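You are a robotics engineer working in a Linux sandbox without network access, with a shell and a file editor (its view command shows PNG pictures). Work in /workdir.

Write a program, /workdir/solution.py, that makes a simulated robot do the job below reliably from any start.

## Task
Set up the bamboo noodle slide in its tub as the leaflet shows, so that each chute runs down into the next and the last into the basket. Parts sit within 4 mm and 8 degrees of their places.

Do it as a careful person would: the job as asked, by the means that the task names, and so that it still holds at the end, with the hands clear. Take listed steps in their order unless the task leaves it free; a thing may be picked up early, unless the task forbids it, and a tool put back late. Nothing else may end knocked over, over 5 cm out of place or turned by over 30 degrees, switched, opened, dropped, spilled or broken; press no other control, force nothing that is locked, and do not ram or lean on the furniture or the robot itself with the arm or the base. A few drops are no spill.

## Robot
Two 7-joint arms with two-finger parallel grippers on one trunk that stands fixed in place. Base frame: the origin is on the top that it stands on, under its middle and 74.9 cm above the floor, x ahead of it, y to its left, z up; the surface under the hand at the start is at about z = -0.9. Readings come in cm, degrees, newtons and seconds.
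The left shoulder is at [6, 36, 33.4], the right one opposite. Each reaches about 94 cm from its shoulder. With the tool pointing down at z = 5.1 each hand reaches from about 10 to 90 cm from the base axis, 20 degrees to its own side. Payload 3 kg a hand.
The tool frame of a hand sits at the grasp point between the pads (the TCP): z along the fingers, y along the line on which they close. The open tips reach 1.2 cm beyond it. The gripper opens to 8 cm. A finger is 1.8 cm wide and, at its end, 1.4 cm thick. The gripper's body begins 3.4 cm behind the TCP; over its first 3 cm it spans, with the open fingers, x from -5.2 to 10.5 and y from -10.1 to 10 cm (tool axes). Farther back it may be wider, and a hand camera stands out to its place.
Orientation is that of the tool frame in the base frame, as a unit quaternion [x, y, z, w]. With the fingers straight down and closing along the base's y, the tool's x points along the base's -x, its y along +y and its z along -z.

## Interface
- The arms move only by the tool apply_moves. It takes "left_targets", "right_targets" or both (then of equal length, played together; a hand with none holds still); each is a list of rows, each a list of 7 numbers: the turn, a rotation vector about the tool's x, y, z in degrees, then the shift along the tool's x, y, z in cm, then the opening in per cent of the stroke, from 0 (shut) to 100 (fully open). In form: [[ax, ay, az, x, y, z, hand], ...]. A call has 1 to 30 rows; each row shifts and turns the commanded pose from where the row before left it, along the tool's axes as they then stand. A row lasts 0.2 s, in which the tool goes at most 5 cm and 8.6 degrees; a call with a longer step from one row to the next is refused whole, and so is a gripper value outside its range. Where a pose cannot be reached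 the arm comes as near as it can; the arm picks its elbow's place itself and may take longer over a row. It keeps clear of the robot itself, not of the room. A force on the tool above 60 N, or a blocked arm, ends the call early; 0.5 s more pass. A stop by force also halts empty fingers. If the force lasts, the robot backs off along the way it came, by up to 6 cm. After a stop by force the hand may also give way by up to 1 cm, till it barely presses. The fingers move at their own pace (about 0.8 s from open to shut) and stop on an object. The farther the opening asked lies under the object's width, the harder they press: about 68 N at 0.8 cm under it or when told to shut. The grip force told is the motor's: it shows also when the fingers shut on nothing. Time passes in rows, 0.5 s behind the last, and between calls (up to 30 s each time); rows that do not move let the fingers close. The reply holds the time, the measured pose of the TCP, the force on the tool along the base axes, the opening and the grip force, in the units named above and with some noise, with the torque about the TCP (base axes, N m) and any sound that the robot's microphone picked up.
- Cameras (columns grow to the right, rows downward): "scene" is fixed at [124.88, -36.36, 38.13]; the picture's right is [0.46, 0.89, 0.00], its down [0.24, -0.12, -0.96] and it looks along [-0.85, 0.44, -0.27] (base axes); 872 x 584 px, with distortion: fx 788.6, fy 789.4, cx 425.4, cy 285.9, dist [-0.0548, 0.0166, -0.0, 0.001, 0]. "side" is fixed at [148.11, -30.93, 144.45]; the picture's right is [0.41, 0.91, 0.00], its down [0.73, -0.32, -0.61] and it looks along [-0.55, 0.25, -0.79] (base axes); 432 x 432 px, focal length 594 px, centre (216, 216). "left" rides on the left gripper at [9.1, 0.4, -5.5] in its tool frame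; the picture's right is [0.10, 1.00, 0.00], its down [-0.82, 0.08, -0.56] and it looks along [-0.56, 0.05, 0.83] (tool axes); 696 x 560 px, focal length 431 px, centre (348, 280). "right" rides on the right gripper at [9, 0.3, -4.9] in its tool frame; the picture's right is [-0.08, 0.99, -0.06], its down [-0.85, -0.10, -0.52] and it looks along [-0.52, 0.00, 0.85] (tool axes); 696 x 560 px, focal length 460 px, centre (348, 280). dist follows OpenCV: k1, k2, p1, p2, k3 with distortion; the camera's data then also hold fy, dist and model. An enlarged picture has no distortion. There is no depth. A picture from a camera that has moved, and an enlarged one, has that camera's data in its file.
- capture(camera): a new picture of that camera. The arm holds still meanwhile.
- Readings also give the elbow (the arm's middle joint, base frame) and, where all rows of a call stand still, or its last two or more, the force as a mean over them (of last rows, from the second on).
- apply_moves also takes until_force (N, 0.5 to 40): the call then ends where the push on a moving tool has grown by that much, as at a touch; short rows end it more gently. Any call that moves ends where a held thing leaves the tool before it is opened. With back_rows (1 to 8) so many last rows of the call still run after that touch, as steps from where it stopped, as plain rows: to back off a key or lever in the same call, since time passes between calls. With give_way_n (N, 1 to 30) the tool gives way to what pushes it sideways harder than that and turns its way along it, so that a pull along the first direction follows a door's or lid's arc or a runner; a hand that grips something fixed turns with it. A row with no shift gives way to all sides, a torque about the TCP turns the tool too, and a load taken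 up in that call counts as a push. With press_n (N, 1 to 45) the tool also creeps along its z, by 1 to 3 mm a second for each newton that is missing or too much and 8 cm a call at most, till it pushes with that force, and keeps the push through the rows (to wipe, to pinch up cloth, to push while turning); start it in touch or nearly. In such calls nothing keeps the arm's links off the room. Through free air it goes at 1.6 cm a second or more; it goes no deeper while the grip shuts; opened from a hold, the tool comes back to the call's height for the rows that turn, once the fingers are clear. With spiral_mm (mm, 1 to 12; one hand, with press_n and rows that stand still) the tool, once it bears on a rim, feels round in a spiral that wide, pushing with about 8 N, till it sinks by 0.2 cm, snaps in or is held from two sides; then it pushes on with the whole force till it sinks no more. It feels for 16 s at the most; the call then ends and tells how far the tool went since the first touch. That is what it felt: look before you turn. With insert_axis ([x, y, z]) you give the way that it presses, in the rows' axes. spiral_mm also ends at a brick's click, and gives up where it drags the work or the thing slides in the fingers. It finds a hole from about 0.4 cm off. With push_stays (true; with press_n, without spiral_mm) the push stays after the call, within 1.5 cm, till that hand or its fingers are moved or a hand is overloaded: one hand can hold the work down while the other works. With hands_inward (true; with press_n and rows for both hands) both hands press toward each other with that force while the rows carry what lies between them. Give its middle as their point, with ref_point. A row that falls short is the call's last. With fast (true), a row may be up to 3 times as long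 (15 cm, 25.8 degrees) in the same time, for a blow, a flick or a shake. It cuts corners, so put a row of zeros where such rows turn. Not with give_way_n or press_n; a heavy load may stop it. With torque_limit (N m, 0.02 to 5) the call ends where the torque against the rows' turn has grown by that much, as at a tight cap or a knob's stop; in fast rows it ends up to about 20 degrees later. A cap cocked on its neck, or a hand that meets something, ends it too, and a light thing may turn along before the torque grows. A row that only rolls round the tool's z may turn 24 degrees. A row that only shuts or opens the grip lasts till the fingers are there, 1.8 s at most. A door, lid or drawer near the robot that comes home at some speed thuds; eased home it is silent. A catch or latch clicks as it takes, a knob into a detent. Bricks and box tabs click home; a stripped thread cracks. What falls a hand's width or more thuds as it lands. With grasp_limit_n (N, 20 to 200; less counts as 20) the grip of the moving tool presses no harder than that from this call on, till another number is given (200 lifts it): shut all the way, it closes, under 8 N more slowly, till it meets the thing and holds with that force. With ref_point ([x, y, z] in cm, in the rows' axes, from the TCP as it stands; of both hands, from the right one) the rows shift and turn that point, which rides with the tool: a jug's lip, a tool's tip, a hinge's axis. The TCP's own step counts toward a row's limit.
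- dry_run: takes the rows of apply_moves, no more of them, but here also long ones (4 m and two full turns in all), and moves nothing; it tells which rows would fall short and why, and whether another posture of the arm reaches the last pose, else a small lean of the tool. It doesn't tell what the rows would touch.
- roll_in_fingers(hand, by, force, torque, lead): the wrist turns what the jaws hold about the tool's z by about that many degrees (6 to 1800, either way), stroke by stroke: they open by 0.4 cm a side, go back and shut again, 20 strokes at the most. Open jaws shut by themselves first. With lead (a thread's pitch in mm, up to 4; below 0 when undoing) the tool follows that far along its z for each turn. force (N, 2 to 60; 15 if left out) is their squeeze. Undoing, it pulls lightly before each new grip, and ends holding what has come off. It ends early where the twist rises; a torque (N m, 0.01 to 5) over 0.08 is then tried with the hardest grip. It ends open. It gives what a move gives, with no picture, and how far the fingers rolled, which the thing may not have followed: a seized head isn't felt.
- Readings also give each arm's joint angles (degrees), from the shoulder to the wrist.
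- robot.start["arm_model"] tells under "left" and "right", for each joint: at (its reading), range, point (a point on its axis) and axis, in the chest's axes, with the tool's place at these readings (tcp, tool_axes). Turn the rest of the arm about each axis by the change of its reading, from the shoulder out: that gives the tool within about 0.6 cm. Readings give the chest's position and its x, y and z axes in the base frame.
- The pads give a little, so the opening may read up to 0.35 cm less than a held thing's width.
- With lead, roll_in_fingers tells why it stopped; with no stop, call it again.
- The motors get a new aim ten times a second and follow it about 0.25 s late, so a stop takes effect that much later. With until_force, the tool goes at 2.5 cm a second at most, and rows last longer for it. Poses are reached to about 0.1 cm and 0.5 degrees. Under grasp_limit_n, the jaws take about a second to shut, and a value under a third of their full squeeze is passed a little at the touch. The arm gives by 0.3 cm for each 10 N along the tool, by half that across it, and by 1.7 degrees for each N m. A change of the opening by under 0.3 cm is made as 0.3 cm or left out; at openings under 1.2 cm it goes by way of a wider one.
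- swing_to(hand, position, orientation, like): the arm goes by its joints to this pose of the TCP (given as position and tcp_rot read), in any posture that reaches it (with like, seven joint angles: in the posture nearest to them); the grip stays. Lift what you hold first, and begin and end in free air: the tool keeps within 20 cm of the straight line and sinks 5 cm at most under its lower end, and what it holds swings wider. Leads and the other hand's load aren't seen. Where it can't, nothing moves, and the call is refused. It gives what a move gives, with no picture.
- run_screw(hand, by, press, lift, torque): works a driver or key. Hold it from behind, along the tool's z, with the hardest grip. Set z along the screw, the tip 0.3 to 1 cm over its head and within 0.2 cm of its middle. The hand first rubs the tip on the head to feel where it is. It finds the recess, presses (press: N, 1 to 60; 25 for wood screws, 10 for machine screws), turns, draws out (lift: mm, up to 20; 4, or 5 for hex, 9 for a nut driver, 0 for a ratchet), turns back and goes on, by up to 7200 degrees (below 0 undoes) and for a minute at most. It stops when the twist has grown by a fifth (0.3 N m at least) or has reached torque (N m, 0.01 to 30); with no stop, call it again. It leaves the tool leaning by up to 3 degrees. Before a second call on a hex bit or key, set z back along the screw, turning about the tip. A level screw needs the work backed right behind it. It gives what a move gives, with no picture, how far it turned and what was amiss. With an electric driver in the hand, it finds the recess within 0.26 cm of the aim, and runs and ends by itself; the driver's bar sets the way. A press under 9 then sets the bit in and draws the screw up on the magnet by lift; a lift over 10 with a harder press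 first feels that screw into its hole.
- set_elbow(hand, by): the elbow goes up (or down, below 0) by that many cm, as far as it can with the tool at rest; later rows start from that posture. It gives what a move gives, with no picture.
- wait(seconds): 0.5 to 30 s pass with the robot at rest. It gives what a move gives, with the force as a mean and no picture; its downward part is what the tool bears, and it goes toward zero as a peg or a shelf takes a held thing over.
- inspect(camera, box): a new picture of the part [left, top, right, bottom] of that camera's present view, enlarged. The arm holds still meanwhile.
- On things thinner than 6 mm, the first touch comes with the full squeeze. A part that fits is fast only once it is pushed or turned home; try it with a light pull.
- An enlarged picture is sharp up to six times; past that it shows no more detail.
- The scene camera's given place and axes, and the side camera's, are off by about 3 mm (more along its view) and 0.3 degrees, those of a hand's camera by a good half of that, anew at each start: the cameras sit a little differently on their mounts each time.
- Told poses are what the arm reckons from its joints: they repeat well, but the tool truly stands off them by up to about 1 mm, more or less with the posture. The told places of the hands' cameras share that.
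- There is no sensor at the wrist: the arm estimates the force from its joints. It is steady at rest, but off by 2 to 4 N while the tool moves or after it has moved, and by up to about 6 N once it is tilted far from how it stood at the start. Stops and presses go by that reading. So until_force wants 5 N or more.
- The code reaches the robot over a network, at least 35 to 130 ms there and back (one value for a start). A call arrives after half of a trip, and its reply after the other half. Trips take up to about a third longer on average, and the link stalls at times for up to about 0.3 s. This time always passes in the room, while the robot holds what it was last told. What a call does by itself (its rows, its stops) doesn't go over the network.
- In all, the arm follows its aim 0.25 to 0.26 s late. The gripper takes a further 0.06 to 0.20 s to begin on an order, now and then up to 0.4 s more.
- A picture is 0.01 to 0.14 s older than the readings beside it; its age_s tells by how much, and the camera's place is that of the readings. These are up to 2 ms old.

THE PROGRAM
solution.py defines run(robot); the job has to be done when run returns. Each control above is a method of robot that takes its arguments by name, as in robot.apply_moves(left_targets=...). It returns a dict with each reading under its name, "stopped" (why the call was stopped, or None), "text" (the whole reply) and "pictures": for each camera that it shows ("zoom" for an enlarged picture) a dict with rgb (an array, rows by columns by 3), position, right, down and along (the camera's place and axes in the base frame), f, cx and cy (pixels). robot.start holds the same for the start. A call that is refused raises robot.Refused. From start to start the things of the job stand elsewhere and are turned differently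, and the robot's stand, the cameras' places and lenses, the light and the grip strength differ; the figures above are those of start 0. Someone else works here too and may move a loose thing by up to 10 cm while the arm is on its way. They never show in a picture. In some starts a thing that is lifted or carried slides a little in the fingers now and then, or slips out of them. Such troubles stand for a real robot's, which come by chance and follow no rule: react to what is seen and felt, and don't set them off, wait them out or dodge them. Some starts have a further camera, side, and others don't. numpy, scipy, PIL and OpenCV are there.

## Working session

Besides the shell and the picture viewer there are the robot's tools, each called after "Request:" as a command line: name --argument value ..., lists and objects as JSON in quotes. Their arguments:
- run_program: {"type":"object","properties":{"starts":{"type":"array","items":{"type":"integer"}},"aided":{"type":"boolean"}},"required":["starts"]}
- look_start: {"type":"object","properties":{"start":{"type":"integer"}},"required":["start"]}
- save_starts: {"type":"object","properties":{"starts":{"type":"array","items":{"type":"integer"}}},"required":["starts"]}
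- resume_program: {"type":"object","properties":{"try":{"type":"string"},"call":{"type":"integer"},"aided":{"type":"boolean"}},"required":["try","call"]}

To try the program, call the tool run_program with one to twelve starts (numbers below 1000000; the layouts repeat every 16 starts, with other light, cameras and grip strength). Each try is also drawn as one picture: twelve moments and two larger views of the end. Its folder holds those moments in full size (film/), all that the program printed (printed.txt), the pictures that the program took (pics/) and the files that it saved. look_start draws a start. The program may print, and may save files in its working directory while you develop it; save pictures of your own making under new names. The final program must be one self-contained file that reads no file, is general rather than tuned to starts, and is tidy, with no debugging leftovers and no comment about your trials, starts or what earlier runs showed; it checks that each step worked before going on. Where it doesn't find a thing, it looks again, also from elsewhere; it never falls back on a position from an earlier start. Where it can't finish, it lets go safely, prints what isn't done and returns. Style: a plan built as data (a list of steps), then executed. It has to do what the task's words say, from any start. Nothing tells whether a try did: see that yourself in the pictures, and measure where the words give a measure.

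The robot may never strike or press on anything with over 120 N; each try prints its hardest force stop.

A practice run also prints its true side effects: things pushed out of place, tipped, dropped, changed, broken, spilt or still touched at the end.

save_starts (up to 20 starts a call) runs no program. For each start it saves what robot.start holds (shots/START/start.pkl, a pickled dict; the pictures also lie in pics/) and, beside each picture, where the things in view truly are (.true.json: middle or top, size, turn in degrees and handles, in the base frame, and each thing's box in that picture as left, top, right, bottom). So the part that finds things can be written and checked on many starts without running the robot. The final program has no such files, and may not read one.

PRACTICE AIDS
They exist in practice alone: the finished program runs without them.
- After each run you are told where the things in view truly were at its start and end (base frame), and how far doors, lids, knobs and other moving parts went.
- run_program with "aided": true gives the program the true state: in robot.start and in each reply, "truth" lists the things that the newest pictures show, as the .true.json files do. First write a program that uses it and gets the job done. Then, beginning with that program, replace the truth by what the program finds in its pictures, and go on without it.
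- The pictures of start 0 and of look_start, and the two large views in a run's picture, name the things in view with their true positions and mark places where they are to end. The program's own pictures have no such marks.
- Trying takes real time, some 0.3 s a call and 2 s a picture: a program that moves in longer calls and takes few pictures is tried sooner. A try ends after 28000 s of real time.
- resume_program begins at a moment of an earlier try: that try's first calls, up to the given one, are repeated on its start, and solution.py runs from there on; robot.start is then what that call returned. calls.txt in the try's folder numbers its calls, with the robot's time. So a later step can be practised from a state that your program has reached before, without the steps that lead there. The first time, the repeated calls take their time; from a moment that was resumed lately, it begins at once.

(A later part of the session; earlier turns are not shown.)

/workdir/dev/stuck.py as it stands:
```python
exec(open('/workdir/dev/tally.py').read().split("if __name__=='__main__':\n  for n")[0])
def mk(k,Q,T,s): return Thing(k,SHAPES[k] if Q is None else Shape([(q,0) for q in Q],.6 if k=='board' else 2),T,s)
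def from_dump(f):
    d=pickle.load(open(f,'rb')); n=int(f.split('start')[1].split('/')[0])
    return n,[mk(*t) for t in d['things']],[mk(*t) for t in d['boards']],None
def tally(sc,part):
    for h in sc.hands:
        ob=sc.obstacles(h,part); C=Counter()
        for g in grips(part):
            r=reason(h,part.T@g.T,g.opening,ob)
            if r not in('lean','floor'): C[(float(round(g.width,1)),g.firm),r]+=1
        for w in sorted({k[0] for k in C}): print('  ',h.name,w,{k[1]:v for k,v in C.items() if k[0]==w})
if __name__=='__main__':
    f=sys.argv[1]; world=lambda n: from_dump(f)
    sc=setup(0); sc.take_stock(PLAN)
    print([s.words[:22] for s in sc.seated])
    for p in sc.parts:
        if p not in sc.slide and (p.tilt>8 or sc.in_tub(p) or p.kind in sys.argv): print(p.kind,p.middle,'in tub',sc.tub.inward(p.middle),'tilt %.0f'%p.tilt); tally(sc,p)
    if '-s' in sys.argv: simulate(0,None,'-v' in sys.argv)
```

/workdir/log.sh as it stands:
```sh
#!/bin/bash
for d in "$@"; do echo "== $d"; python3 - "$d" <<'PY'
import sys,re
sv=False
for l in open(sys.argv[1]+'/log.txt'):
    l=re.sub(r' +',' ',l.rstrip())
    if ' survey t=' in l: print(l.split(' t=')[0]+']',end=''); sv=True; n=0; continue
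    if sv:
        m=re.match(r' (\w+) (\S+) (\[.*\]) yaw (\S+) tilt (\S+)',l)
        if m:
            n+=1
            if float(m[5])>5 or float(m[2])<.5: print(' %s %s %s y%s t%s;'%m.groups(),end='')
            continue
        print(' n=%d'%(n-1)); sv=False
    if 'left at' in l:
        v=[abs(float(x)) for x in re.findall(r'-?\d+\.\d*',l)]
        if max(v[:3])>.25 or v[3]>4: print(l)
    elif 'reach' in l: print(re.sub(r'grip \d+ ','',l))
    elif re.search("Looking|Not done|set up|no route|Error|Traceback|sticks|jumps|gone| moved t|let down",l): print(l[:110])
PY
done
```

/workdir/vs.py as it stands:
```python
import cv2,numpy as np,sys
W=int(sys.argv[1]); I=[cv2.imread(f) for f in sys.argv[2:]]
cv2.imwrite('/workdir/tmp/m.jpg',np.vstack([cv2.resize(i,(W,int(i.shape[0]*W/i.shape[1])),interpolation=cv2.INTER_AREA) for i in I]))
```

Request:
run_program --starts '[72,73,74,75,80,81,82,83,86,93,94,95]'

```text
start 72: the program ran to its end; ended at 1807 s after 876 calls; force stops 0; side effects: none; picture: runs/022_start72/film.png
truly, at the start (base frame, cm): noodle tub middle [49.2, 1.2, 1.5], turned 112.0 degrees; catch basket middle [65.9, -23.0, 2.7], turned 23.0 degrees; short bamboo post middle [49.8, -39.5, 3.7], turned 8.0 degrees; bamboo chute middle [54.9, 34.2, 3.5], turned 121.0 degrees; medium bamboo post middle [50.4, -22.6, 6.5], turned 84.0 degrees; bamboo chute middle [45.3, 29.2, 3.5], turned 124.0 degrees; tall bamboo post middle [42.8, -26.5, 9.2], turned -61.0 degrees; bamboo chute middle [34.0, 27.4, 3.5], turned -158.0 degrees; bamboo post board middle [57.3, -27.6, 0.4], turned 121.0 degrees; noodle slide leaflet middle [22.3, -0.7, 13.3], turned 95.0 degrees; chute board middle [47.6, 29.8, 0.8], turned 122.0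 degrees
truly, at the end (base frame, cm): noodle tub middle [49.2, 1.2, 1.5], turned 112.0 degrees; catch basket middle [57.2, -3.3, 3.1], turned 86.0 degrees; short bamboo post middle [54.7, 5.5, 4.1], turned 112.0 degrees; bamboo chute middle [54.7, 5.6, 8.7], turned -68.0 degrees; medium bamboo post middle [44.7, 7.0, 6.9], turned -158.0 degrees; bamboo chute middle [44.6, 7.0, 14.2], turned 23.0 degrees; tall bamboo post middle [43.1, -2.8, 9.6], turned -157.0 degrees; bamboo chute middle [43.2, -2.9, 19.7], turned 112.0 degrees
Looking again: TEST DROP in row 16.
Looking again: TEST DROP in row 9.
Looking again: TEST DROP in row 23.
Looking again: the chute is no longer where it was.
Looking again: the chute is not where it should be.
Looking again: its part is out of sight or out of reach.
The slide is set up.

start 73: the program ran to its end; ended at 1548 s after 732 calls; force stops 0; side effects: none; picture: runs/022_start73/film.png
truly, at the start (base frame, cm): noodle tub middle [49.2, -2.7, 1.5], turned 79.0 degrees; catch basket middle [54.2, -27.4, 2.7], turned -115.0 degrees; short bamboo post middle [41.6, -39.4, 3.9], turned -166.0 degrees; bamboo chute middle [66.7, 28.8, 3.7], turned 82.0 degrees; medium bamboo post middle [38.8, -19.2, 7.1], turned 135.0 degrees; bamboo chute middle [56.5, 24.3, 3.7], turned 90.0 degrees; tall bamboo post middle [35.6, -31.4, 10.2], turned -139.0 degrees; bamboo chute middle [46.8, 29.7, 3.7], turned -138.0 degrees; bamboo post board middle [46.5, -30.9, 0.2], turned 78.0 degrees; chute board middle [56.5, 24.5, 0.5], turned 79.0 degrees
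truly, at the end (base frame, cm): noodle tub middle [49.2, -2.7, 1.5], turned 79.0 degrees; catch basket middle [54.0, -12.0, 3.3], turned 115.0 degrees; short bamboo post middle [57.1, -1.9, 4.5], turned 169.0 degrees; bamboo chute middle [57.1, -1.9, 9.6], turned -101.0 degrees; medium bamboo post middle [48.6, 5.7, 7.6], turned 168.0 degrees; bamboo chute middle [48.4, 5.7, 15.8], turned -12.0 degrees; tall bamboo post middle [41.0, -2.7, 10.7], turned -100.0 degrees; bamboo chute middle [41.0, -2.8, 22.1], turned 79.0 degrees
Looking again: TEST DROP in row 28.
Looking again: stopped in row 13 (right hand): the held thing left the tool; the commanded pose is now the measured one.
Looking again: TEST DROP in row 3.
Looking again: stopped in row 5 (left hand): the held thing left the tool; the commanded pose is now the measured one.
Looking again: TEST DROP in row 11.
Looking again: stopped in row 7 (right hand): the held thing left the tool; the commanded pose is now the measured one.
Looking again: the short post is no longer where it was.
The slide is set up.

start 74: the program ran to its end; ended at 1306 s after 685 calls; force stops 0; side effects: none; picture: runs/022_start74/film.png
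truly, at the start (base frame, cm): noodle tub middle [49.1, -4.2, 1.1], turned 87.0 degrees; catch basket middle [55.8, -26.7, 2.4], turned 95.0 degrees; short bamboo post middle [45.7, -39.6, 3.5], turned 167.0 degrees; bamboo chute middle [64.4, 28.7, 3.3], turned 83.0 degrees; medium bamboo post middle [45.9, -31.9, 6.4], turned -156.0 degrees; bamboo chute middle [57.3, 22.8, 3.3], turned 93.0 degrees; tall bamboo post middle [34.3, -29.6, 9.3], turned 10.0 degrees; bamboo chute middle [46.0, 27.1, 3.3], turned 86.0 degrees; bamboo post board middle [46.4, -32.4, 0.0], turned 88.0 degrees
truly, at the end (base frame, cm): noodle tub middle [49.1, -4.2, 1.1], turned 87.0 degrees; catch basket middle [54.8, -12.1, 2.8], turned -145.0 degrees; short bamboo post middle [56.2, -2.5, 3.9], turned 177.0 degrees; bamboo chute middle [47.3, 3.3, 14.3], turned -3.0 degrees; medium bamboo post middle [47.4, 3.3, 6.7], turned -94.0 degrees; bamboo chute middle [41.6, -5.5, 20.1], turned 87.0 degrees; tall bamboo post middle [41.7, -5.4, 9.6], turned -92.0 degrees; bamboo chute middle [56.2, -2.4, 8.6], turned -93.0 degrees
Looking again: TEST DROP in row 7.
Looking again: TEST DROP in row 3.
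Looking again: the medium post is no longer where it was.
Looking again: TEST DROP in row 3.
Looking again: stopped in row 5 (left hand): the held thing left the tool; the commanded pose is now the measured one.
The slide is set up.

start 75: the program ran to its end; ended at 1742 s after 840 calls; force stops 0; side effects: none; picture: runs/022_start75/film.png
truly, at the start (base frame, cm): noodle tub middle [49.5, 8.1, 1.5], turned 91.0 degrees; catch basket middle [59.8, -27.2, 2.7], turned 55.0 degrees; short bamboo post middle [42.7, -28.4, 3.8], turned -129.0 degrees; bamboo chute middle [62.3, 40.1, 3.5], turned -88.0 degrees; medium bamboo post middle [42.5, -13.7, 6.5], turned 149.0 degrees; bamboo chute middle [55.8, 36.2, 3.5], turned 85.0 degrees; tall bamboo post middle [47.7, -23.9, 9.3], turned -39.0 degrees; bamboo chute middle [47.9, 37.0, 3.5], turned 85.0 degrees; chute board middle [55.8, 36.3, 0.7], turned 85.0 degrees; noodle slide leaflet middle [23.4, 7.3, 13.2], turned 83.0 degrees; bamboo post board middle [51.8, -21.2, 0.4], turned 82.0 degrees
truly, at the end (base frame, cm): noodle tub middle [49.5, 8.0, 1.5], turned 91.0 degrees; catch basket middle [55.4, 1.1, 3.0], turned 80.0 degrees; short bamboo post middle [56.1, 10.2, 4.1], turned -89.0 degrees; bamboo chute middle [42.5, 6.3, 19.5], turned 91.0 degrees; medium bamboo post middle [47.4, 15.1, 6.8], turned -178.0 degrees; bamboo chute middle [47.3, 15.1, 14.1], turned 1.0 degrees; tall bamboo post middle [42.5, 6.5, 9.6], turned -1.0 degrees; bamboo chute middle [56.1, 10.3, 8.6], turned -88.0 degrees
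Looking again: TEST DROP in row 12.
Looking again: TEST DROP in row 3.
Looking again: TEST DROP in row 24.
Looking again: stopped in row 8 (left hand): the held thing left the tool; the commanded pose is now the measured one.
Looking again: stopped in row 16 (right hand): the held thing left the tool; the commanded pose is now the measured one.
Looking again: the short post has slipped out.
Looking again: stopped in row 5 (left hand): the held thing left the tool; the commanded pose is now the measured one.
Looking again: stopped in row 4 (left hand): the held thing left the tool; the commanded pose is now the measured one.
Looking again: the chute is not where it should be.
The slide is set up.

start 80: the program ran to its end; ended at 648 s after 341 calls; force stops 0; side effects: none; picture: runs/022_start80/film.png
truly, at the start (base frame, cm): noodle tub middle [44.0, 12.1, 0.6], turned 108.0 degrees; catch basket middle [60.2, -10.0, 1.8], turned 65.0 degrees; short bamboo post middle [60.7, -23.4, 2.9], turned 82.0 degrees; bamboo chute middle [49.3, 42.2, 2.7], turned 134.0 degrees; medium bamboo post middle [44.4, -8.7, 5.8], turned -104.0 degrees; bamboo chute middle [44.2, 37.5, 2.7], turned -55.0 degrees; tall bamboo post middle [52.0, -17.7, 8.6], turned -9.0 degrees; bamboo chute middle [30.1, 37.9, 2.7], turned 171.0 degrees; bamboo post board middle [56.4, -13.9, -0.5], turned 111.0 degrees; chute board middle [43.5, 39.8, -0.2], turned 114.0 degrees
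truly, at the end (base frame, cm): noodle tub middle [44.0, 12.1, 0.6], turned 108.0 degrees; catch basket middle [51.9, 6.7, 2.3], turned -175.0 degrees; short bamboo post middle [50.0, 16.2, 3.4], turned 107.0 degrees; bamboo chute middle [39.7, 18.5, 13.7], turned 17.0 degrees; medium bamboo post middle [39.8, 18.5, 6.2], turned -73.0 degrees; bamboo chute middle [37.5, 8.3, 19.5], turned 107.0 degrees; tall bamboo post middle [37.4, 8.5, 9.1], turned 19.0 degrees; bamboo chute middle [50.0, 16.3, 8.0], turned -73.0 degrees
Looking again: TEST DROP in row 4.
The slide is set up.

start 81: the program ran to its end; ended at 599 s after 273 calls; force stops 0; side effects: none; picture: runs/022_start81/film.png
truly, at the start (base frame, cm): noodle tub middle [50.4, 5.3, 1.4], turned 72.0 degrees; catch basket middle [60.0, -26.8, 2.6], turned -63.0 degrees; short bamboo post middle [52.1, -30.8, 3.7], turned -127.0 degrees; bamboo chute middle [66.9, 31.5, 3.5], turned -123.0 degrees; medium bamboo post middle [45.7, -16.0, 6.5], turned 98.0 degrees; bamboo chute middle [60.4, 35.8, 3.5], turned -123.0 degrees; tall bamboo post middle [38.8, -25.1, 9.2], turned -90.0 degrees; bamboo chute middle [36.0, 32.6, 2.7], turned -4.0 degrees; bamboo post board middle [49.2, -23.3, 0.3], turned 69.0 degrees; chute board middle [60.3, 35.6, 0.7], turned 57.0 degrees
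truly, at the end (base frame, cm): noodle tub middle [50.4, 5.3, 1.4], turned 72.0 degrees; catch basket middle [53.5, -3.3, 3.0], turned 55.0 degrees; short bamboo post middle [52.1, -30.8, 3.7], turned -127.0 degrees; bamboo chute middle [66.9, 31.5, 3.5], turned -123.0 degrees; medium bamboo post middle [45.7, -16.0, 6.5], turned 98.0 degrees; bamboo chute middle [60.4, 35.8, 3.5], turned -123.0 degrees; tall bamboo post middle [31.3, -9.2, 1.6], turned -13.0 degrees; bamboo chute middle [36.0, 32.6, 2.7], turned -4.0 degrees
Looking again: TEST DROP in row 28.
Looking again: TEST DROP in row 9.
Looking again: its part is out of sight or out of reach.
Looking again: its part is out of sight or out of reach.
Looking again: its part is out of sight or out of reach.
GAVE UP

start 82: the program ran to its end; ended at 987 s after 479 calls; force stops 0; side effects: none; picture: runs/022_start82/film.png
truly, at the start (base frame, cm): noodle tub middle [50.1, 3.9, 1.4], turned 79.0 degrees; catch basket middle [53.6, -19.8, 2.8], turned 96.0 degrees; short bamboo post middle [44.8, -31.0, 3.9], turned 164.0 degrees; bamboo chute middle [66.0, 29.9, 3.6], turned -120.0 degrees; medium bamboo post middle [36.6, -23.9, 6.8], turned 64.0 degrees; bamboo chute middle [59.7, 36.9, 3.6], turned -123.0 degrees; tall bamboo post middle [38.4, -18.3, 9.7], turned -141.0 degrees; bamboo chute middle [38.0, 37.7, 2.8], turned 149.0 degrees; bamboo post board middle [48.0, -22.6, 0.3], turned 78.0 degrees; chute board middle [59.6, 36.8, 0.7], turned 57.0 degrees; noodle slide leaflet middle [24.3, 7.6, 13.1], turned 81.0 degrees
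truly, at the end (base frame, cm): noodle tub middle [50.1, 3.9, 1.4], turned 79.0 degrees; catch basket middle [54.5, -4.8, 3.1], turned -126.0 degrees; short bamboo post middle [57.4, 4.6, 4.2], turned -11.0 degrees; bamboo chute middle [49.4, 11.7, 14.8], turned -11.0 degrees; medium bamboo post middle [49.5, 11.7, 7.1], turned 79.0 degrees; bamboo chute middle [57.4, 4.7, 9.0], turned -101.0 degrees; tall bamboo post middle [42.5, 3.9, 10.0], turned 168.0 degrees; bamboo chute middle [42.4, 3.8, 20.6], turned 79.0 degrees
Looking again: TEST DROP in row 19.
Looking again: TEST DROP in row 23.
Looking again: TEST DROP in row 12.
The slide is set up.

start 83: the program ran to its end; ended at 775 s after 401 calls; force stops 0; side effects: none; picture: runs/022_start83/film.png
truly, at the start (base frame, cm): noodle tub middle [47.7, 17.2, 0.6], turned 99.0 degrees; catch basket middle [46.5, -17.1, 1.8], turned -120.0 degrees; short bamboo post middle [57.7, -20.5, 2.9], turned -145.0 degrees; bamboo chute middle [46.6, 51.2, 2.7], turned 120.0 degrees; medium bamboo post middle [39.2, -1.3, 5.8], turned 5.0 degrees; bamboo chute middle [38.5, 45.4, 2.7], turned -67.0 degrees; tall bamboo post middle [47.1, -3.7, 8.6], turned 63.0 degrees; bamboo chute middle [30.5, 39.7, 2.7], turned -75.0 degrees; bamboo post board middle [50.1, -11.4, -0.6], turned 81.0 degrees; chute board middle [38.5, 45.4, -0.2], turned 113.0 degrees; noodle slide leaflet middle [16.3, 5.7, 12.3], turned 104.0 degrees
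truly, at the end (base frame, cm): noodle tub middle [47.6, 17.2, 0.6], turned 99.0 degrees; catch basket middle [54.7, 10.8, 2.2], turned -31.0 degrees; short bamboo post middle [54.1, 20.3, 3.3], turned -171.0 degrees; bamboo chute middle [54.1, 20.4, 8.0], turned -81.0 degrees; medium bamboo post middle [44.4, 24.1, 6.2], turned -80.0 degrees; bamboo chute middle [40.7, 14.4, 19.4], turned 100.0 degrees; tall bamboo post middle [40.6, 14.5, 9.0], turned 100.0 degrees; bamboo chute middle [44.3, 24.1, 13.7], turned 9.0 degrees; chute board middle [38.5, 45.4, -0.2], turned 113.0 degrees
Looking again: TEST DROP in row 14.
Looking again: TEST DROP in row 15.
The slide is set up.

start 86: the program ran to its end; ended at 886 s after 418 calls; force stops 0; side effects: none; picture: runs/022_start86/film.png
truly, at the start (base frame, cm): noodle tub middle [49.6, 13.6, 0.8], turned 92.0 degrees; catch basket middle [65.0, -14.8, 2.0], turned 35.0 degrees; short bamboo post middle [45.5, -28.3, 3.1], turned -123.0 degrees; bamboo chute middle [60.4, 41.9, 2.8], turned 90.0 degrees; medium bamboo post middle [44.0, -12.7, 6.0], turned 141.0 degrees; bamboo chute middle [49.4, 41.8, 2.8], turned -93.0 degrees; tall bamboo post middle [50.6, -10.5, 8.9], turned 78.0 degrees; bamboo chute middle [22.6, 39.1, 2.1], turned 158.0 degrees; bamboo post board middle [55.2, -17.8, -0.4], turned 102.0 degrees; chute board middle [51.8, 42.4, -0.1], turned 88.0 degrees; noodle slide leaflet middle [19.4, 5.6, 12.4], turned 101.0 degrees
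truly, at the end (base frame, cm): noodle tub middle [49.6, 13.5, 0.8], turned 91.0 degrees; catch basket middle [55.8, 6.1, 2.4], turned 176.0 degrees; short bamboo post middle [45.5, -28.3, 3.1], turned -123.0 degrees; bamboo chute middle [60.4, 41.9, 2.8], turned 90.0 degrees; medium bamboo post middle [46.7, -2.9, 1.0], turned 102.0 degrees; bamboo chute middle [49.4, 41.8, 2.8], turned -93.0 degrees; tall bamboo post middle [42.2, 11.9, 9.3], turned 91.0 degrees; bamboo chute middle [22.6, 39.1, 2.1], turned 158.0 degrees
Looking again: TEST DROP in row 9.
Looking again: TEST DROP in row 12.
Looking again: its part is out of sight or out of reach.
Looking again: its part is out of sight or out of reach.
Looking again: its part is out of sight or out of reach.
GAVE UP

start 93: the program ran to its end; ended at 1510 s after 664 calls; force stops 0; side effects: slide short post on the floor; picture: runs/022_start93/film.png
truly, at the start (base frame, cm): noodle tub middle [43.0, 15.5, 0.8], turned 108.0 degrees; catch basket middle [57.5, -8.5, 2.0], turned -23.0 degrees; short bamboo post middle [59.2, -16.7, 3.2], turned -86.0 degrees; bamboo chute middle [52.5, 44.5, 3.0], turned 79.0 degrees; medium bamboo post middle [37.6, -8.5, 6.1], turned 150.0 degrees; bamboo chute middle [38.9, 47.5, 3.0], turned 93.0 degrees; tall bamboo post middle [37.7, -15.1, 9.0], turned 84.0 degrees; bamboo chute middle [23.3, 46.6, 1.2], turned 132.0 degrees; bamboo post board middle [48.4, -11.8, -0.4], turned 103.0 degrees; chute board middle [40.7, 45.7, 0.0], turned 99.0 degrees
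truly, at the end (base frame, cm): noodle tub middle [43.0, 15.5, 0.8], turned 108.0 degrees; catch basket middle [51.1, 10.0, 2.5], turned 35.0 degrees; short bamboo post middle [83.2, 109.2, -73.0], turned 178.0 degrees; bamboo chute middle [52.5, 44.5, 3.0], turned 79.0 degrees; medium bamboo post middle [38.6, 22.1, 6.6], turned 108.0 degrees; bamboo chute middle [38.9, 47.5, 3.0], turned 93.0 degrees; tall bamboo post middle [36.2, 11.7, 9.5], turned 107.0 degrees; bamboo chute middle [23.3, 46.6, 1.2], turned 132.0 degrees; chute board middle [40.7, 45.7, 0.0], turned 99.0 degrees
Looking again: TEST DROP in row 28.
Looking again: TEST DROP in row 14.
Looking again: the short post is not where it should be.
Looking again: stopped in row 12 (right hand): the held thing left the tool; the commanded pose is now the measured one.
Looking again: its part is out of sight or out of reach.
Looking again: its part is out of sight or out of reach.
Looking again: its part is out of sight or out of reach.
GAVE UP

start 94: the program ran to its end; ended at 2062 s after 936 calls; force stops 0; side effects: slide short chute on the floor; picture: runs/022_start94/film.png
truly, at the start (base frame, cm): noodle tub middle [50.3, 1.4, 1.5], turned 83.0 degrees; catch basket middle [57.5, -20.1, 2.7], turned 34.0 degrees; short bamboo post middle [61.4, -38.5, 3.9], turned 71.0 degrees; bamboo chute middle [63.4, 35.3, 3.7], turned 78.0 degrees; medium bamboo post middle [43.5, -23.3, 6.9], turned -100.0 degrees; bamboo chute middle [53.6, 33.6, 3.7], turned 104.0 degrees; tall bamboo post middle [48.0, -32.5, 10.0], turned 159.0 degrees; bamboo chute middle [36.9, 31.8, 1.8], turned 100.0 degrees; bamboo post board middle [53.2, -27.4, 0.2], turned 79.0 degrees; noodle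 slide leaflet middle [21.6, 3.4, 13.1], turned 98.0 degrees; chute board middle [53.6, 33.7, 0.6], turned 104.0 degrees
truly, at the end (base frame, cm): noodle tub middle [50.3, 1.4, 1.5], turned 83.0 degrees; catch basket middle [55.5, -7.2, 3.2], turned 96.0 degrees; short bamboo post middle [57.8, 2.7, 4.4], turned 83.0 degrees; bamboo chute middle [98.3, -11.5, -72.2], turned -18.0 degrees; medium bamboo post middle [49.1, 9.4, 7.4], turned -96.0 degrees; bamboo chute middle [57.9, 2.8, 9.3], turned -97.0 degrees; tall bamboo post middle [42.3, 0.8, 10.4], turned 173.0 degrees; bamboo chute middle [48.9, 9.4, 15.4], turned -7.0 degrees
Looking again: TEST DROP in row 11.
Looking again: TEST DROP in row 4.
Looking again: the left hand fell short of its aim.
Looking again: stopped in row 19 (right hand): the held thing left the tool; the commanded pose is now the measured one.
Looking again: TEST DROP in row 15.
Looking again: stopped in row 5 (left hand): the held thing left the tool; the commanded pose is now the measured one.
Looking again: its part is out of sight or out of reach.
Looking again: its part is out of sight or out of reach.
Looking again: its part is out of sight or out of reach.
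GAVE UP

start 95: the program ran to its end; ended at 1211 s after 608 calls; force stops 0; side effects: none; picture: runs/022_start95/film.png
truly, at the start (base frame, cm): noodle tub middle [51.0, 8.3, 1.3], turned 78.0 degrees; catch basket middle [59.5, -19.6, 2.6], turned -18.0 degrees; short bamboo post middle [68.1, -33.4, 1.5], turned 32.0 degrees; bamboo chute middle [55.1, 40.9, 3.4], turned 94.0 degrees; medium bamboo post middle [49.1, -21.3, 6.6], turned -84.0 degrees; bamboo chute middle [48.7, 39.8, 3.4], turned 99.0 degrees; tall bamboo post middle [48.1, -12.4, 9.5], turned -174.0 degrees; bamboo chute middle [37.1, 41.3, 3.4], turned -72.0 degrees; bamboo post board middle [54.5, -20.3, 0.1], turned 89.0 degrees; chute board middle [48.7, 39.9, 0.5], turned 99.0 degrees
truly, at the end (base frame, cm): noodle tub middle [51.0, 8.3, 1.3], turned 78.0 degrees; catch basket middle [55.3, -0.5, 3.0], turned 57.0 degrees; short bamboo post middle [58.3, 8.9, 4.1], turned 78.0 degrees; bamboo chute middle [43.3, 8.2, 20.5], turned 79.0 degrees; medium bamboo post middle [50.5, 16.1, 7.0], turned 168.0 degrees; bamboo chute middle [50.3, 16.1, 14.7], turned -11.0 degrees; tall bamboo post middle [43.3, 8.3, 9.9], turned 167.0 degrees; bamboo chute middle [58.3, 9.0, 8.9], turned -102.0 degrees
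Looking again: TEST DROP in row 4.
Looking again: TEST DROP in row 28.
Looking again: TEST DROP in row 12.
Looking again: the chute is not where it should be.
The slide is set up.
```

```bash
cd /workdir && export OMP_NUM_THREADS=1 OPENBLAS_NUM_THREADS=1 && ./log.sh runs/022_start81 runs/022_start86 runs/022_start93 runs/022_start94 | cut -c1-130 | uniq; grep "short by" runs/022_*/log.txt | cut -c1-600; ls runs/022_start8[16]/*.pkl
```

```text
== runs/022_start81
 [1 survey] n=7
 reach right basket [ 60.1 -26.8 2.6] cost 3.4 [ 2.5 -3.1 3.2] lean 20 open 2.2
Looking again: TEST DROP in row 28.
 [3 survey] n=7
 reach left tall [ 38.9 -25.1 9.2] cost 3.3 [-0. -0. 14.7] lean 0 open 5.8
Looking again: TEST DROP in row 9.
 [5 survey] tall 0.95 [31.4 -9.19 1.59] y-13.2 t89.9; n=7
Looking again: its part is out of sight or out of reach.
 [6 survey] tall 0.95 [31.4 -9.18 1.57] y-13.0 t89.8; n=7
Looking again: its part is out of sight or out of reach.
 [7 survey] tall 0.95 [31.4 -9.18 1.57] y-13.1 t89.9; n=7
Looking again: its part is out of sight or out of reach.
== runs/022_start86
 [1 survey] n=7
 reach right basket [ 65. -14.8 2. ] cost 3.7 [ 3.6 -2. 3.3] lean 20 open 2.2
 reach left tall [ 50.6 -10.5 9. ] cost 3.4 [-0. -0. 15.4] lean 0 open 6.0
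Looking again: TEST DROP in row 9.
 [7 survey] tall 0.91 [48.74 14.55 2.25] y171.5 t89.7; n=7
 reach right tall [48.7 14.5 2.3] cost 4.9 [-0.2 0.1 9. ] lean 0 open 6.0 STOPOVER
 left at [ 0.26 -0.14 -0.05] deg 8.2
 reach right tall [ 59.8 -11.1 1.9] cost 4.7 [-0.1 0.1 9. ] lean 0 open 6.0 STOPOVER
 sticks at 0.3720612231110909
 reach right tall [ 64.9 -19.3 1.9] cost 14.5 [-0.7 0.2 15. ] lean 30 open 4.6 STOPOVER
 left at [-0.15 -0.04 -0. ] deg 4.9
 reach right tall [ 35.8 -29. 1.1] cost 9.0 [-0.2 0. 15.3] lean 45 open 6.0
 reach left medium [ 43.9 -12.7 6.1] cost 3.4 [-0. -0. 9.6] lean 0 open 6.0
Looking again: TEST DROP in row 12.
 [25 survey] medium 0.96 [46.64 -2.84 1.08] y100.8 t90.3; n=7
Looking again: its part is out of sight or out of reach.
 [26 survey] medium 0.97 [46.64 -2.86 1.06] y101.0 t90.2; n=7
Looking again: its part is out of sight or out of reach.
 [27 survey] medium 0.96 [46.65 -2.85 1.05] y100.9 t90.2; n=7
Looking again: its part is out of sight or out of reach.
== runs/022_start93
 [1 survey] chute 0.67 [23.26 46.54 1.11] y131.9 t76.2; n=7
 reach right basket [57.4 -8.5 1.9] cost 3.5 [2.7 3.2 3.3] lean 20 open 2.2
 sticks at 0.3591778092228961
 reach left tall [ 37.6 -15.1 9. ] cost 3.7 [ 0. -0. 15.6] lean 0 open 6.0
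 reach right medium [37.6 -8.4 6. ] cost 3.6 [0. 0. 9.7] lean 0 open 6.0
Looking again: TEST DROP in row 28.
 [12 survey] chute 0.68 [23.25 46.55 1.09] y131.9 t76.3; medium 0.89 [44.54 16.89 2.16] y18.2 t90.1; n=7
 reach right medium [44.5 16.9 2.2] cost 7.7 [-0.2 0. 3.3] lean 20 open 4.6 STOPOVER
 left at [ 0.22 -0.15 -0.14] deg 27.5
 reach left medium [51.2 -9.5 1.7] cost 11.7 [-0.2 -0.1 9.6] lean 45 open 6.0
 reach right short [ 59.2 -16.7 3.1] cost 4.0 [-0. -0. 3.9] lean 0 open 6.0
Looking again: TEST DROP in row 14.
 [23 survey] chute 0.65 [23.26 46.56 1.11] y131.9 t76.4; short 0.91 [61.77 0.35 0.99] y87.9 t89.3; n=7
 reach left short [61.8 0.3 1. ] cost 7.8 [-0.7 -0.2 3.5] lean 1 open 6.0 STOPOVER
Looking again: the short post is not where it should be.
 [25 survey] chute 0.65 [23.25 46.56 1.11] y131.9 t76.4; short 0.87 [68.69 -5.66 0.98] y84.6 t89.3; n=7
 reach right short [68.7 -5.7 1. ] cost 6.9 [-0.2 -0. 3.6] lean 19 open 6.0 STOPOVER
 left at [ 0.16 0.18 -0.37] deg 12.6
 reach right short [66.2 -7.8 2.3] cost 4.2 [0. 0. 3.9] lean 0 open 6.0
Looking again: stopped in row 12 (right hand): the held thing left the tool; the commanded pose is now the mea
 [31 survey] chute 0.66 [23.24 46.56 1.12] y131.9 t76.4; [32 survey] chute 0.66 [23.24 46.55 1.11] y131.9 t76.3; n=6
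Looking again: its part is out of sight or out of reach.
 [33 survey] chute 0.65 [23.29 46.53 1.14] y131.9 t76.4; [34 survey] chute 0.66 [23.26 46.54 1.11] y132.0 t76.2; n=6
Looking again: its part is out of sight or out of reach.
 [35 survey] chute 0.64 [23.27 46.57 1.09] y131.9 t76.4; [36 survey] chute 0.64 [23.25 46.56 1.09] y131.9 t76.1; n=6
Looking again: its part is out of sight or out of reach.
== runs/022_start94
 [1 survey] chute 0.65 [36.93 31.79 1.79] y99.6 t75.8; n=7
 reach right basket [ 57.5 -20.1 2.7] cost 3.2 [3.7 2.2 3.4] lean 20 open 2.2
 reach right tall [ 48. -32.6 9.9] cost 3.2 [-0. -0. 16.2] lean 0 open 6.2
Looking again: TEST DROP in row 11.
 [7 survey] chute 0.65 [36.93 31.8 1.76] y99.6 t75.8; n=7
 reach right tall [ 50.2 -21.6 9.9] cost 3.0 [-0. -0. 16.2] lean 0 open 6.2
 reach left medium [ 43.5 -23.3 6.9] cost 3.3 [-0. -0. 10.1] lean 0 open 6.2
 reach right short [ 61.4 -38.5 3.9] cost 3.7 [-0. -0. 4.] lean 1 open 6.2
Looking again: TEST DROP in row 4.
 [17 survey] chute 0.63 [36.93 31.8 1.76] y99.6 t75.8; short 0.97 [ 54.23 -34.16 2.44] y82.3 t89.9; n=7
 reach left short [ 54.2 -34.2 2.4] cost 11.1 [-0.2 -0. 3.9] lean 45 open 6.2 STOPOVER
Looking again: the left hand fell short of its aim.
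 [18 survey] short 0.96 [ 54.23 -34.17 2.45] y84.7 t89.9; chute 0.62 [36.92 31.8 1.76] y99.6 t75.7; n=7
 reach right short [ 54.2 -34.2 2.4] cost 11.5 [-0.6 0.2 3.9] lean 25 open 6.2 STOPOVER
 left at [ 0.17 -0.15 -0.37] deg 12.2
 reach right short [ 46.2 -32.2 3.8] cost 4.2 [0. 0. 4.] lean 0 open 6.2
Looking again: stopped in row 19 (right hand): the held thing left the tool; the commanded pose is now the mea
 [24 survey] chute 0.64 [36.94 31.79 1.75] y99.6 t75.7; short 0.60 [ 54.32 -16.17 3.5 ] y52.8 t22.0; n=7
 reach right short [ 54.3 -16.2 3.5] cost 4.6 [-0. -0. 4.] lean 22 open 6.2
 reach left chute [63.5 35.2 3.6] cost 3.9 [-1. 0. 4.3] lean 8 open 6.6
Looking again: TEST DROP in row 15.
 [30 survey] chute 0.64 [36.93 31.8 1.77] y99.6 t75.8; [31 survey] chute 0.64 [36.93 31.79 1.77] y99.6 t75.8; n=6
 reach left chute [53.6 33.6 3.6] cost 5.6 [ 2. -0. 3.9] lean 22 open 6.6
 reach left chute [36.9 31.8 1.8] cost 8.7 [ 0. -0.8 0.3] lean 14 open 4.3 STOPOVER
Looking again: stopped in row 5 (left hand): the held thing left the tool; the commanded pose is now the measu
 [37 survey] chute 0.63 [36.9 31.85 1.77] y101.0 t75.8; [38 survey] chute 0.63 [36.9 31.85 1.78] y100.9 t75.7; n=6
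 reach left chute [36.9 31.8 1.8] cost 8.7 [ 0. -0.8 0.3] lean 14 open 4.3 STOPOVER
 reach left chute [51.9 25.7 2.6] cost 12.1 [-8.4 0. 5.6] lean 42 open 2.0 STOPOVER
 reach right chute [ 56.1 -28. 3.6] cost 3.4 [ 2. -0. 3.9] lean 8 open 6.6
Looking again: its part is out of sight or out of reach.
 [51 survey] [52 survey] n=6
Looking again: its part is out of sight or out of reach.
 [53 survey] [54 survey] n=6
Looking again: its part is out of sight or out of reach.
runs/022_start94/log.txt:      short by [-0.04  0.33 -0.73] 0.728588580844968 [ 43.7  64.8  29.7  69.7 -90.6  51.5 -75.4] [0.2, 2.0, 3.6] ["left joints allow a turn about the tool's z of: [130.0, -190.0]"]
runs/022_start81/s005.pkl
runs/022_start81/s006.pkl
runs/022_start81/s007.pkl
runs/022_start86/s007.pkl
runs/022_start86/s025.pkl
runs/022_start86/s026.pkl
runs/022_start86/s027.pkl
```

```bash
cd /workdir && export OMP_NUM_THREADS=1 OPENBLAS_NUM_THREADS=1 && python3 dev/stuck.py runs/022_start81/s005.pkl; python3 dev/stuck.py runs/022_start86/s025.pkl; python3 vs.py 1800 runs/022_start81/d005_survey.jpg runs/022_start86/d025_survey.jpg
```

```text
['basket into the ring']
tall [31.4  -9.19  1.59] in tub [-20.63  14.21   1.76] tilt 90
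   left (3.4, False) {'cam+palm+pod+root+tip+upper': 12, 'cam+palm+root+tip+upper': 4, 'palm+root+tip+upper': 154, 'palm+pod+root+tip+upper+wrist': 26, 'palm+pod+root+upper+wrist': 2, 'palm+pod+root+tip+upper': 2}
   left (3.4, True) {'palm+root+side+tip+upper+wrist': 2, 'palm+root+tip+upper': 2}
   right (3.4, False) {'cam+palm+pod+root+tip+upper': 12, 'cam+palm+root+tip+upper': 4, 'palm+root+tip+upper': 154, 'palm+pod+root+tip+upper+wrist': 26, 'palm+pod+root+upper+wrist': 2, 'palm+pod+root+tip+upper': 2}
   right (3.4, True) {'palm+root+side+tip+upper+wrist': 2, 'palm+root+tip+upper': 2}
['basket into the ring', 'tall post onto its peg']
medium [46.64 -2.84  1.08] in tub [-16.38   3.32   1.8 ] tilt 90
   left (3.6, False) {'cam+root+tip': 9, 'root+tip': 44, 'tip': 68, 'palm+tip': 5, 'palm+side+tip': 3, 'palm+root+side+tip': 5, 'palm+side+tip+upper': 2, 'palm+root+side+tip+upper': 8, 'palm+root+tip': 3, 'palm+root+tip+upper': 4, 'root+tip+upper': 10, 'tip+upper': 3, 'cam+palm+root+tip': 6, 'root+side+tip': 1, 'cam+tip': 7, 'cam+palm+tip': 6, 'cam+palm+root+tip+upper': 3, 'cam+root+tip+upper': 4, 'cam+tip+upper': 2, 'bracket+cam+root+tip+upper': 1, 'bracket+cam+root+tip': 1, 'cam+palm+tip+upper': 1}
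   left (3.6, True) {'palm+root+tip+wrist': 2, 'palm+root+tip': 2}
   right (3.6, False) {'cam+root+tip': 9, 'root+tip': 44, 'tip': 68, 'palm+tip': 5, 'palm+side+tip': 3, 'palm+root+side+tip': 5, 'palm+side+tip+upper': 2, 'palm+root+side+tip+upper': 8, 'palm+root+tip': 3, 'palm+root+tip+upper': 4, 'root+tip+upper': 10, 'tip+upper': 3, 'cam+palm+root+tip': 6, 'root+side+tip': 1, 'cam+tip': 7, 'cam+palm+tip': 6, 'cam+palm+root+tip+upper': 3, 'cam+root+tip+upper': 4, 'cam+tip+upper': 2, 'bracket+cam+root+tip+upper': 1, 'bracket+cam+root+tip': 1, 'cam+palm+tip+upper': 1}
   right (3.6, True) {'palm+root+tip+wrist': 2, 'palm+root+tip': 2}
```

View /workdir/tmp/m.jpg

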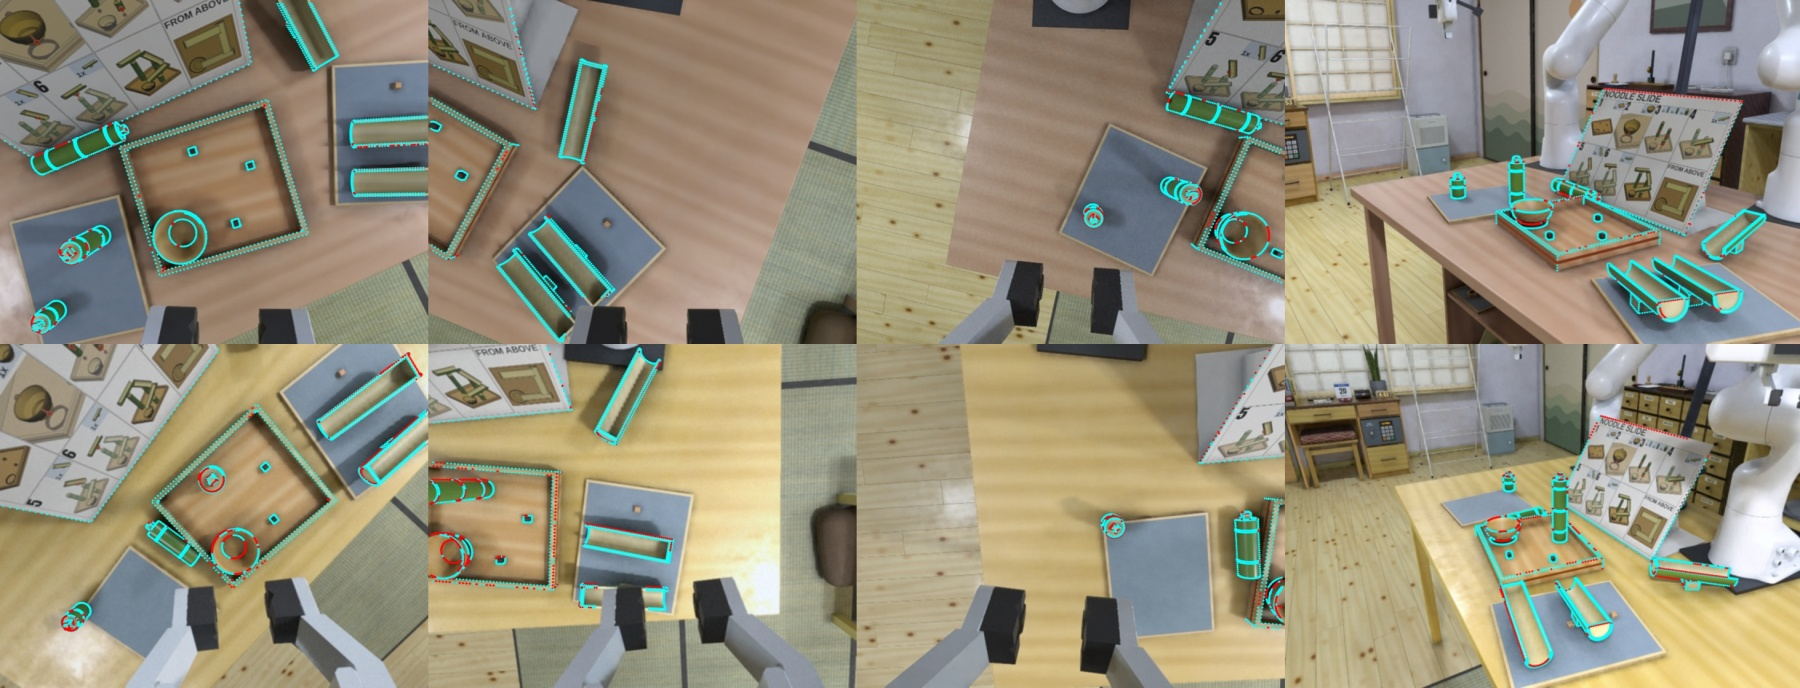

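```bash
cd /workdir && head -c 1500 runs/022_start93/calls.txt; echo; grep -n "left the tool" runs/022_start93/calls.txt | cut -c1-400; cat dev/mkresume.py; cat dev/resume.py | cut -c1-200 | head -30
```

```text
1 0.2 s dry_run
2 5.0 s apply_moves
3 6.3 s swing_to
4 6.5 s dry_run
5 10.9 s apply_moves
6 12.3 s swing_to
7 12.4 s dry_run
8 19.6 s apply_moves
9 19.7 s capture
10 19.9 s dry_run
11 25.0 s apply_moves
12 25.1 s capture
13 25.3 s dry_run
14 30.1 s apply_moves
15 30.1 s capture
16 30.3 s dry_run
17 33.3 s apply_moves
18 33.4 s capture
19 33.5 s dry_run
20 37.9 s apply_moves
21 38.0 s capture
22 38.1 s dry_run
23 43.3 s apply_moves
24 43.4 s capture
25 43.6 s dry_run
26 49.5 s apply_moves
27 49.7 s dry_run
28 56.9 s apply_moves
29 59.3 s apply_moves
30 59.4 s capture
31 59.5 s dry_run
32 64.7 s apply_moves
33 64.8 s capture
34 64.9 s dry_run
35 69.7 s apply_moves
36 69.8 s capture
37 69.9 s dry_run
38 72.9 s apply_moves
39 73.0 s capture
40 73.1 s dry_run
41 77.5 s apply_moves
42 77.6 s capture
43 77.8 s dry_run
44 83.3 s apply_moves
45 83.4 s capture
46 83.6 s dry_run
47 89.6 s apply_moves
48 91.0 s swing_to
49 91.1 s inspect
50 121.2 s dry_run
51 127.8 s apply_moves
52 129.3 s apply_moves
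53 129.4 s capture
54 129.5 s inspect
55 130.0 s inspect
56 131.2 s apply_moves
57 132.2 s apply_moves
58 133.3 s apply_moves
59 136.7 s apply_moves
60 136.8 s capture
61 136.9 s inspect
62 138.5 s apply_moves
63 140.1 s apply_moves
64 140.7 s dry_run
65 145.9 s apply_moves
66 145.9 s capture
67 146.1 s inspect
68 148.7 s apply_moves
69 151.3 s apply_moves
70 153.1 s apply_moves
71 153.2 s capture
72 153.3 s inspect
73 156.1 s apply_moves
74 157.1 s apply_moves
75 158.0 s apply_moves
76 159
"""mkresume.py run dumpnumber : writes tmp/state.pkl and prints the call to resume at"""
exec(open('/workdir/dev/lr.py').read())
run,k=sys.argv[1],int(sys.argv[2])
f=f'/workdir/tmp/cal_{run}.pkl'
if not os.path.exists(f):
    sc,views,n=load(run); close,far=views[:-1],views[-1:]
    sc.find_fixtures(close,far); sc.parts=find_parts(close,far,sc.tub,sc.leaflet,[],[]); sc.calibrate([sc.tub]+sc.parts,views,COARSE[1:]+FINE)
    pickle.dump({c.name:(c.errors,c.gains) for c in {v.camera for v in views}},open(f,'wb'))
d=pickle.load(open(f'/workdir/runs/{run}/s{k:03d}.pkl','rb')); d.pop('views'); d['cams']=pickle.load(open(f,'rb')); d['n']=int(run.split('start')[1])
pickle.dump(d,open('/workdir/tmp/state.pkl','wb'))
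t=float(re.search(r'\[%d survey t=(\d+)'%k,open(f'/workdir/runs/{run}/log.txt').read())[1])
print('call',[l.split()[0] for l in open(f'/workdir/runs/{run}/calls.txt') if 'inspect' in l and abs(float(l.split()[1])-t)<3])

_Scene = Scene
class _Start:
    def __init__(s, robot, start): s.r, s.start = robot, start
    def __getattr__(s, k): return getattr(s.r, k)
def Scene(robot):
    d = pickle.load(open("/workdir/tmp/state.pkl", "rb"))
    sc = _Scene(_Start(robot, pickle.load(open(f"/workdir/shots/{d['n']}/start.pkl", "rb"))))
    mk = lambda k, Q, T, s: Thing(k, SHAPES[k] if Q is None else Shape([(q, 0) for q in Q], .6), T, s)
    th = [mk(*t) for t in d["things"]]; sc.tub, sc.leaflet, *sc.parts = th; sc.boards = [mk(*t) for t in d["boards"]]
    sc.seated = {PLAN[k]: th[v] for k, v in d["seated"].items()}
    r = robot.wait(seconds=.5)
    for c in [sc.camera] + [h.camera for h in sc.hands]: c.errors, c.gains = d["cams"][c.name]
    for h in sc.hands: h.reply = r; h.aim = h.tool; h.opening = 2.0
    sc.trim = sc.camera.errors
    def once(plan): del sc.survey
    sc.survey = once; _N[0] = 1
    return sc
```

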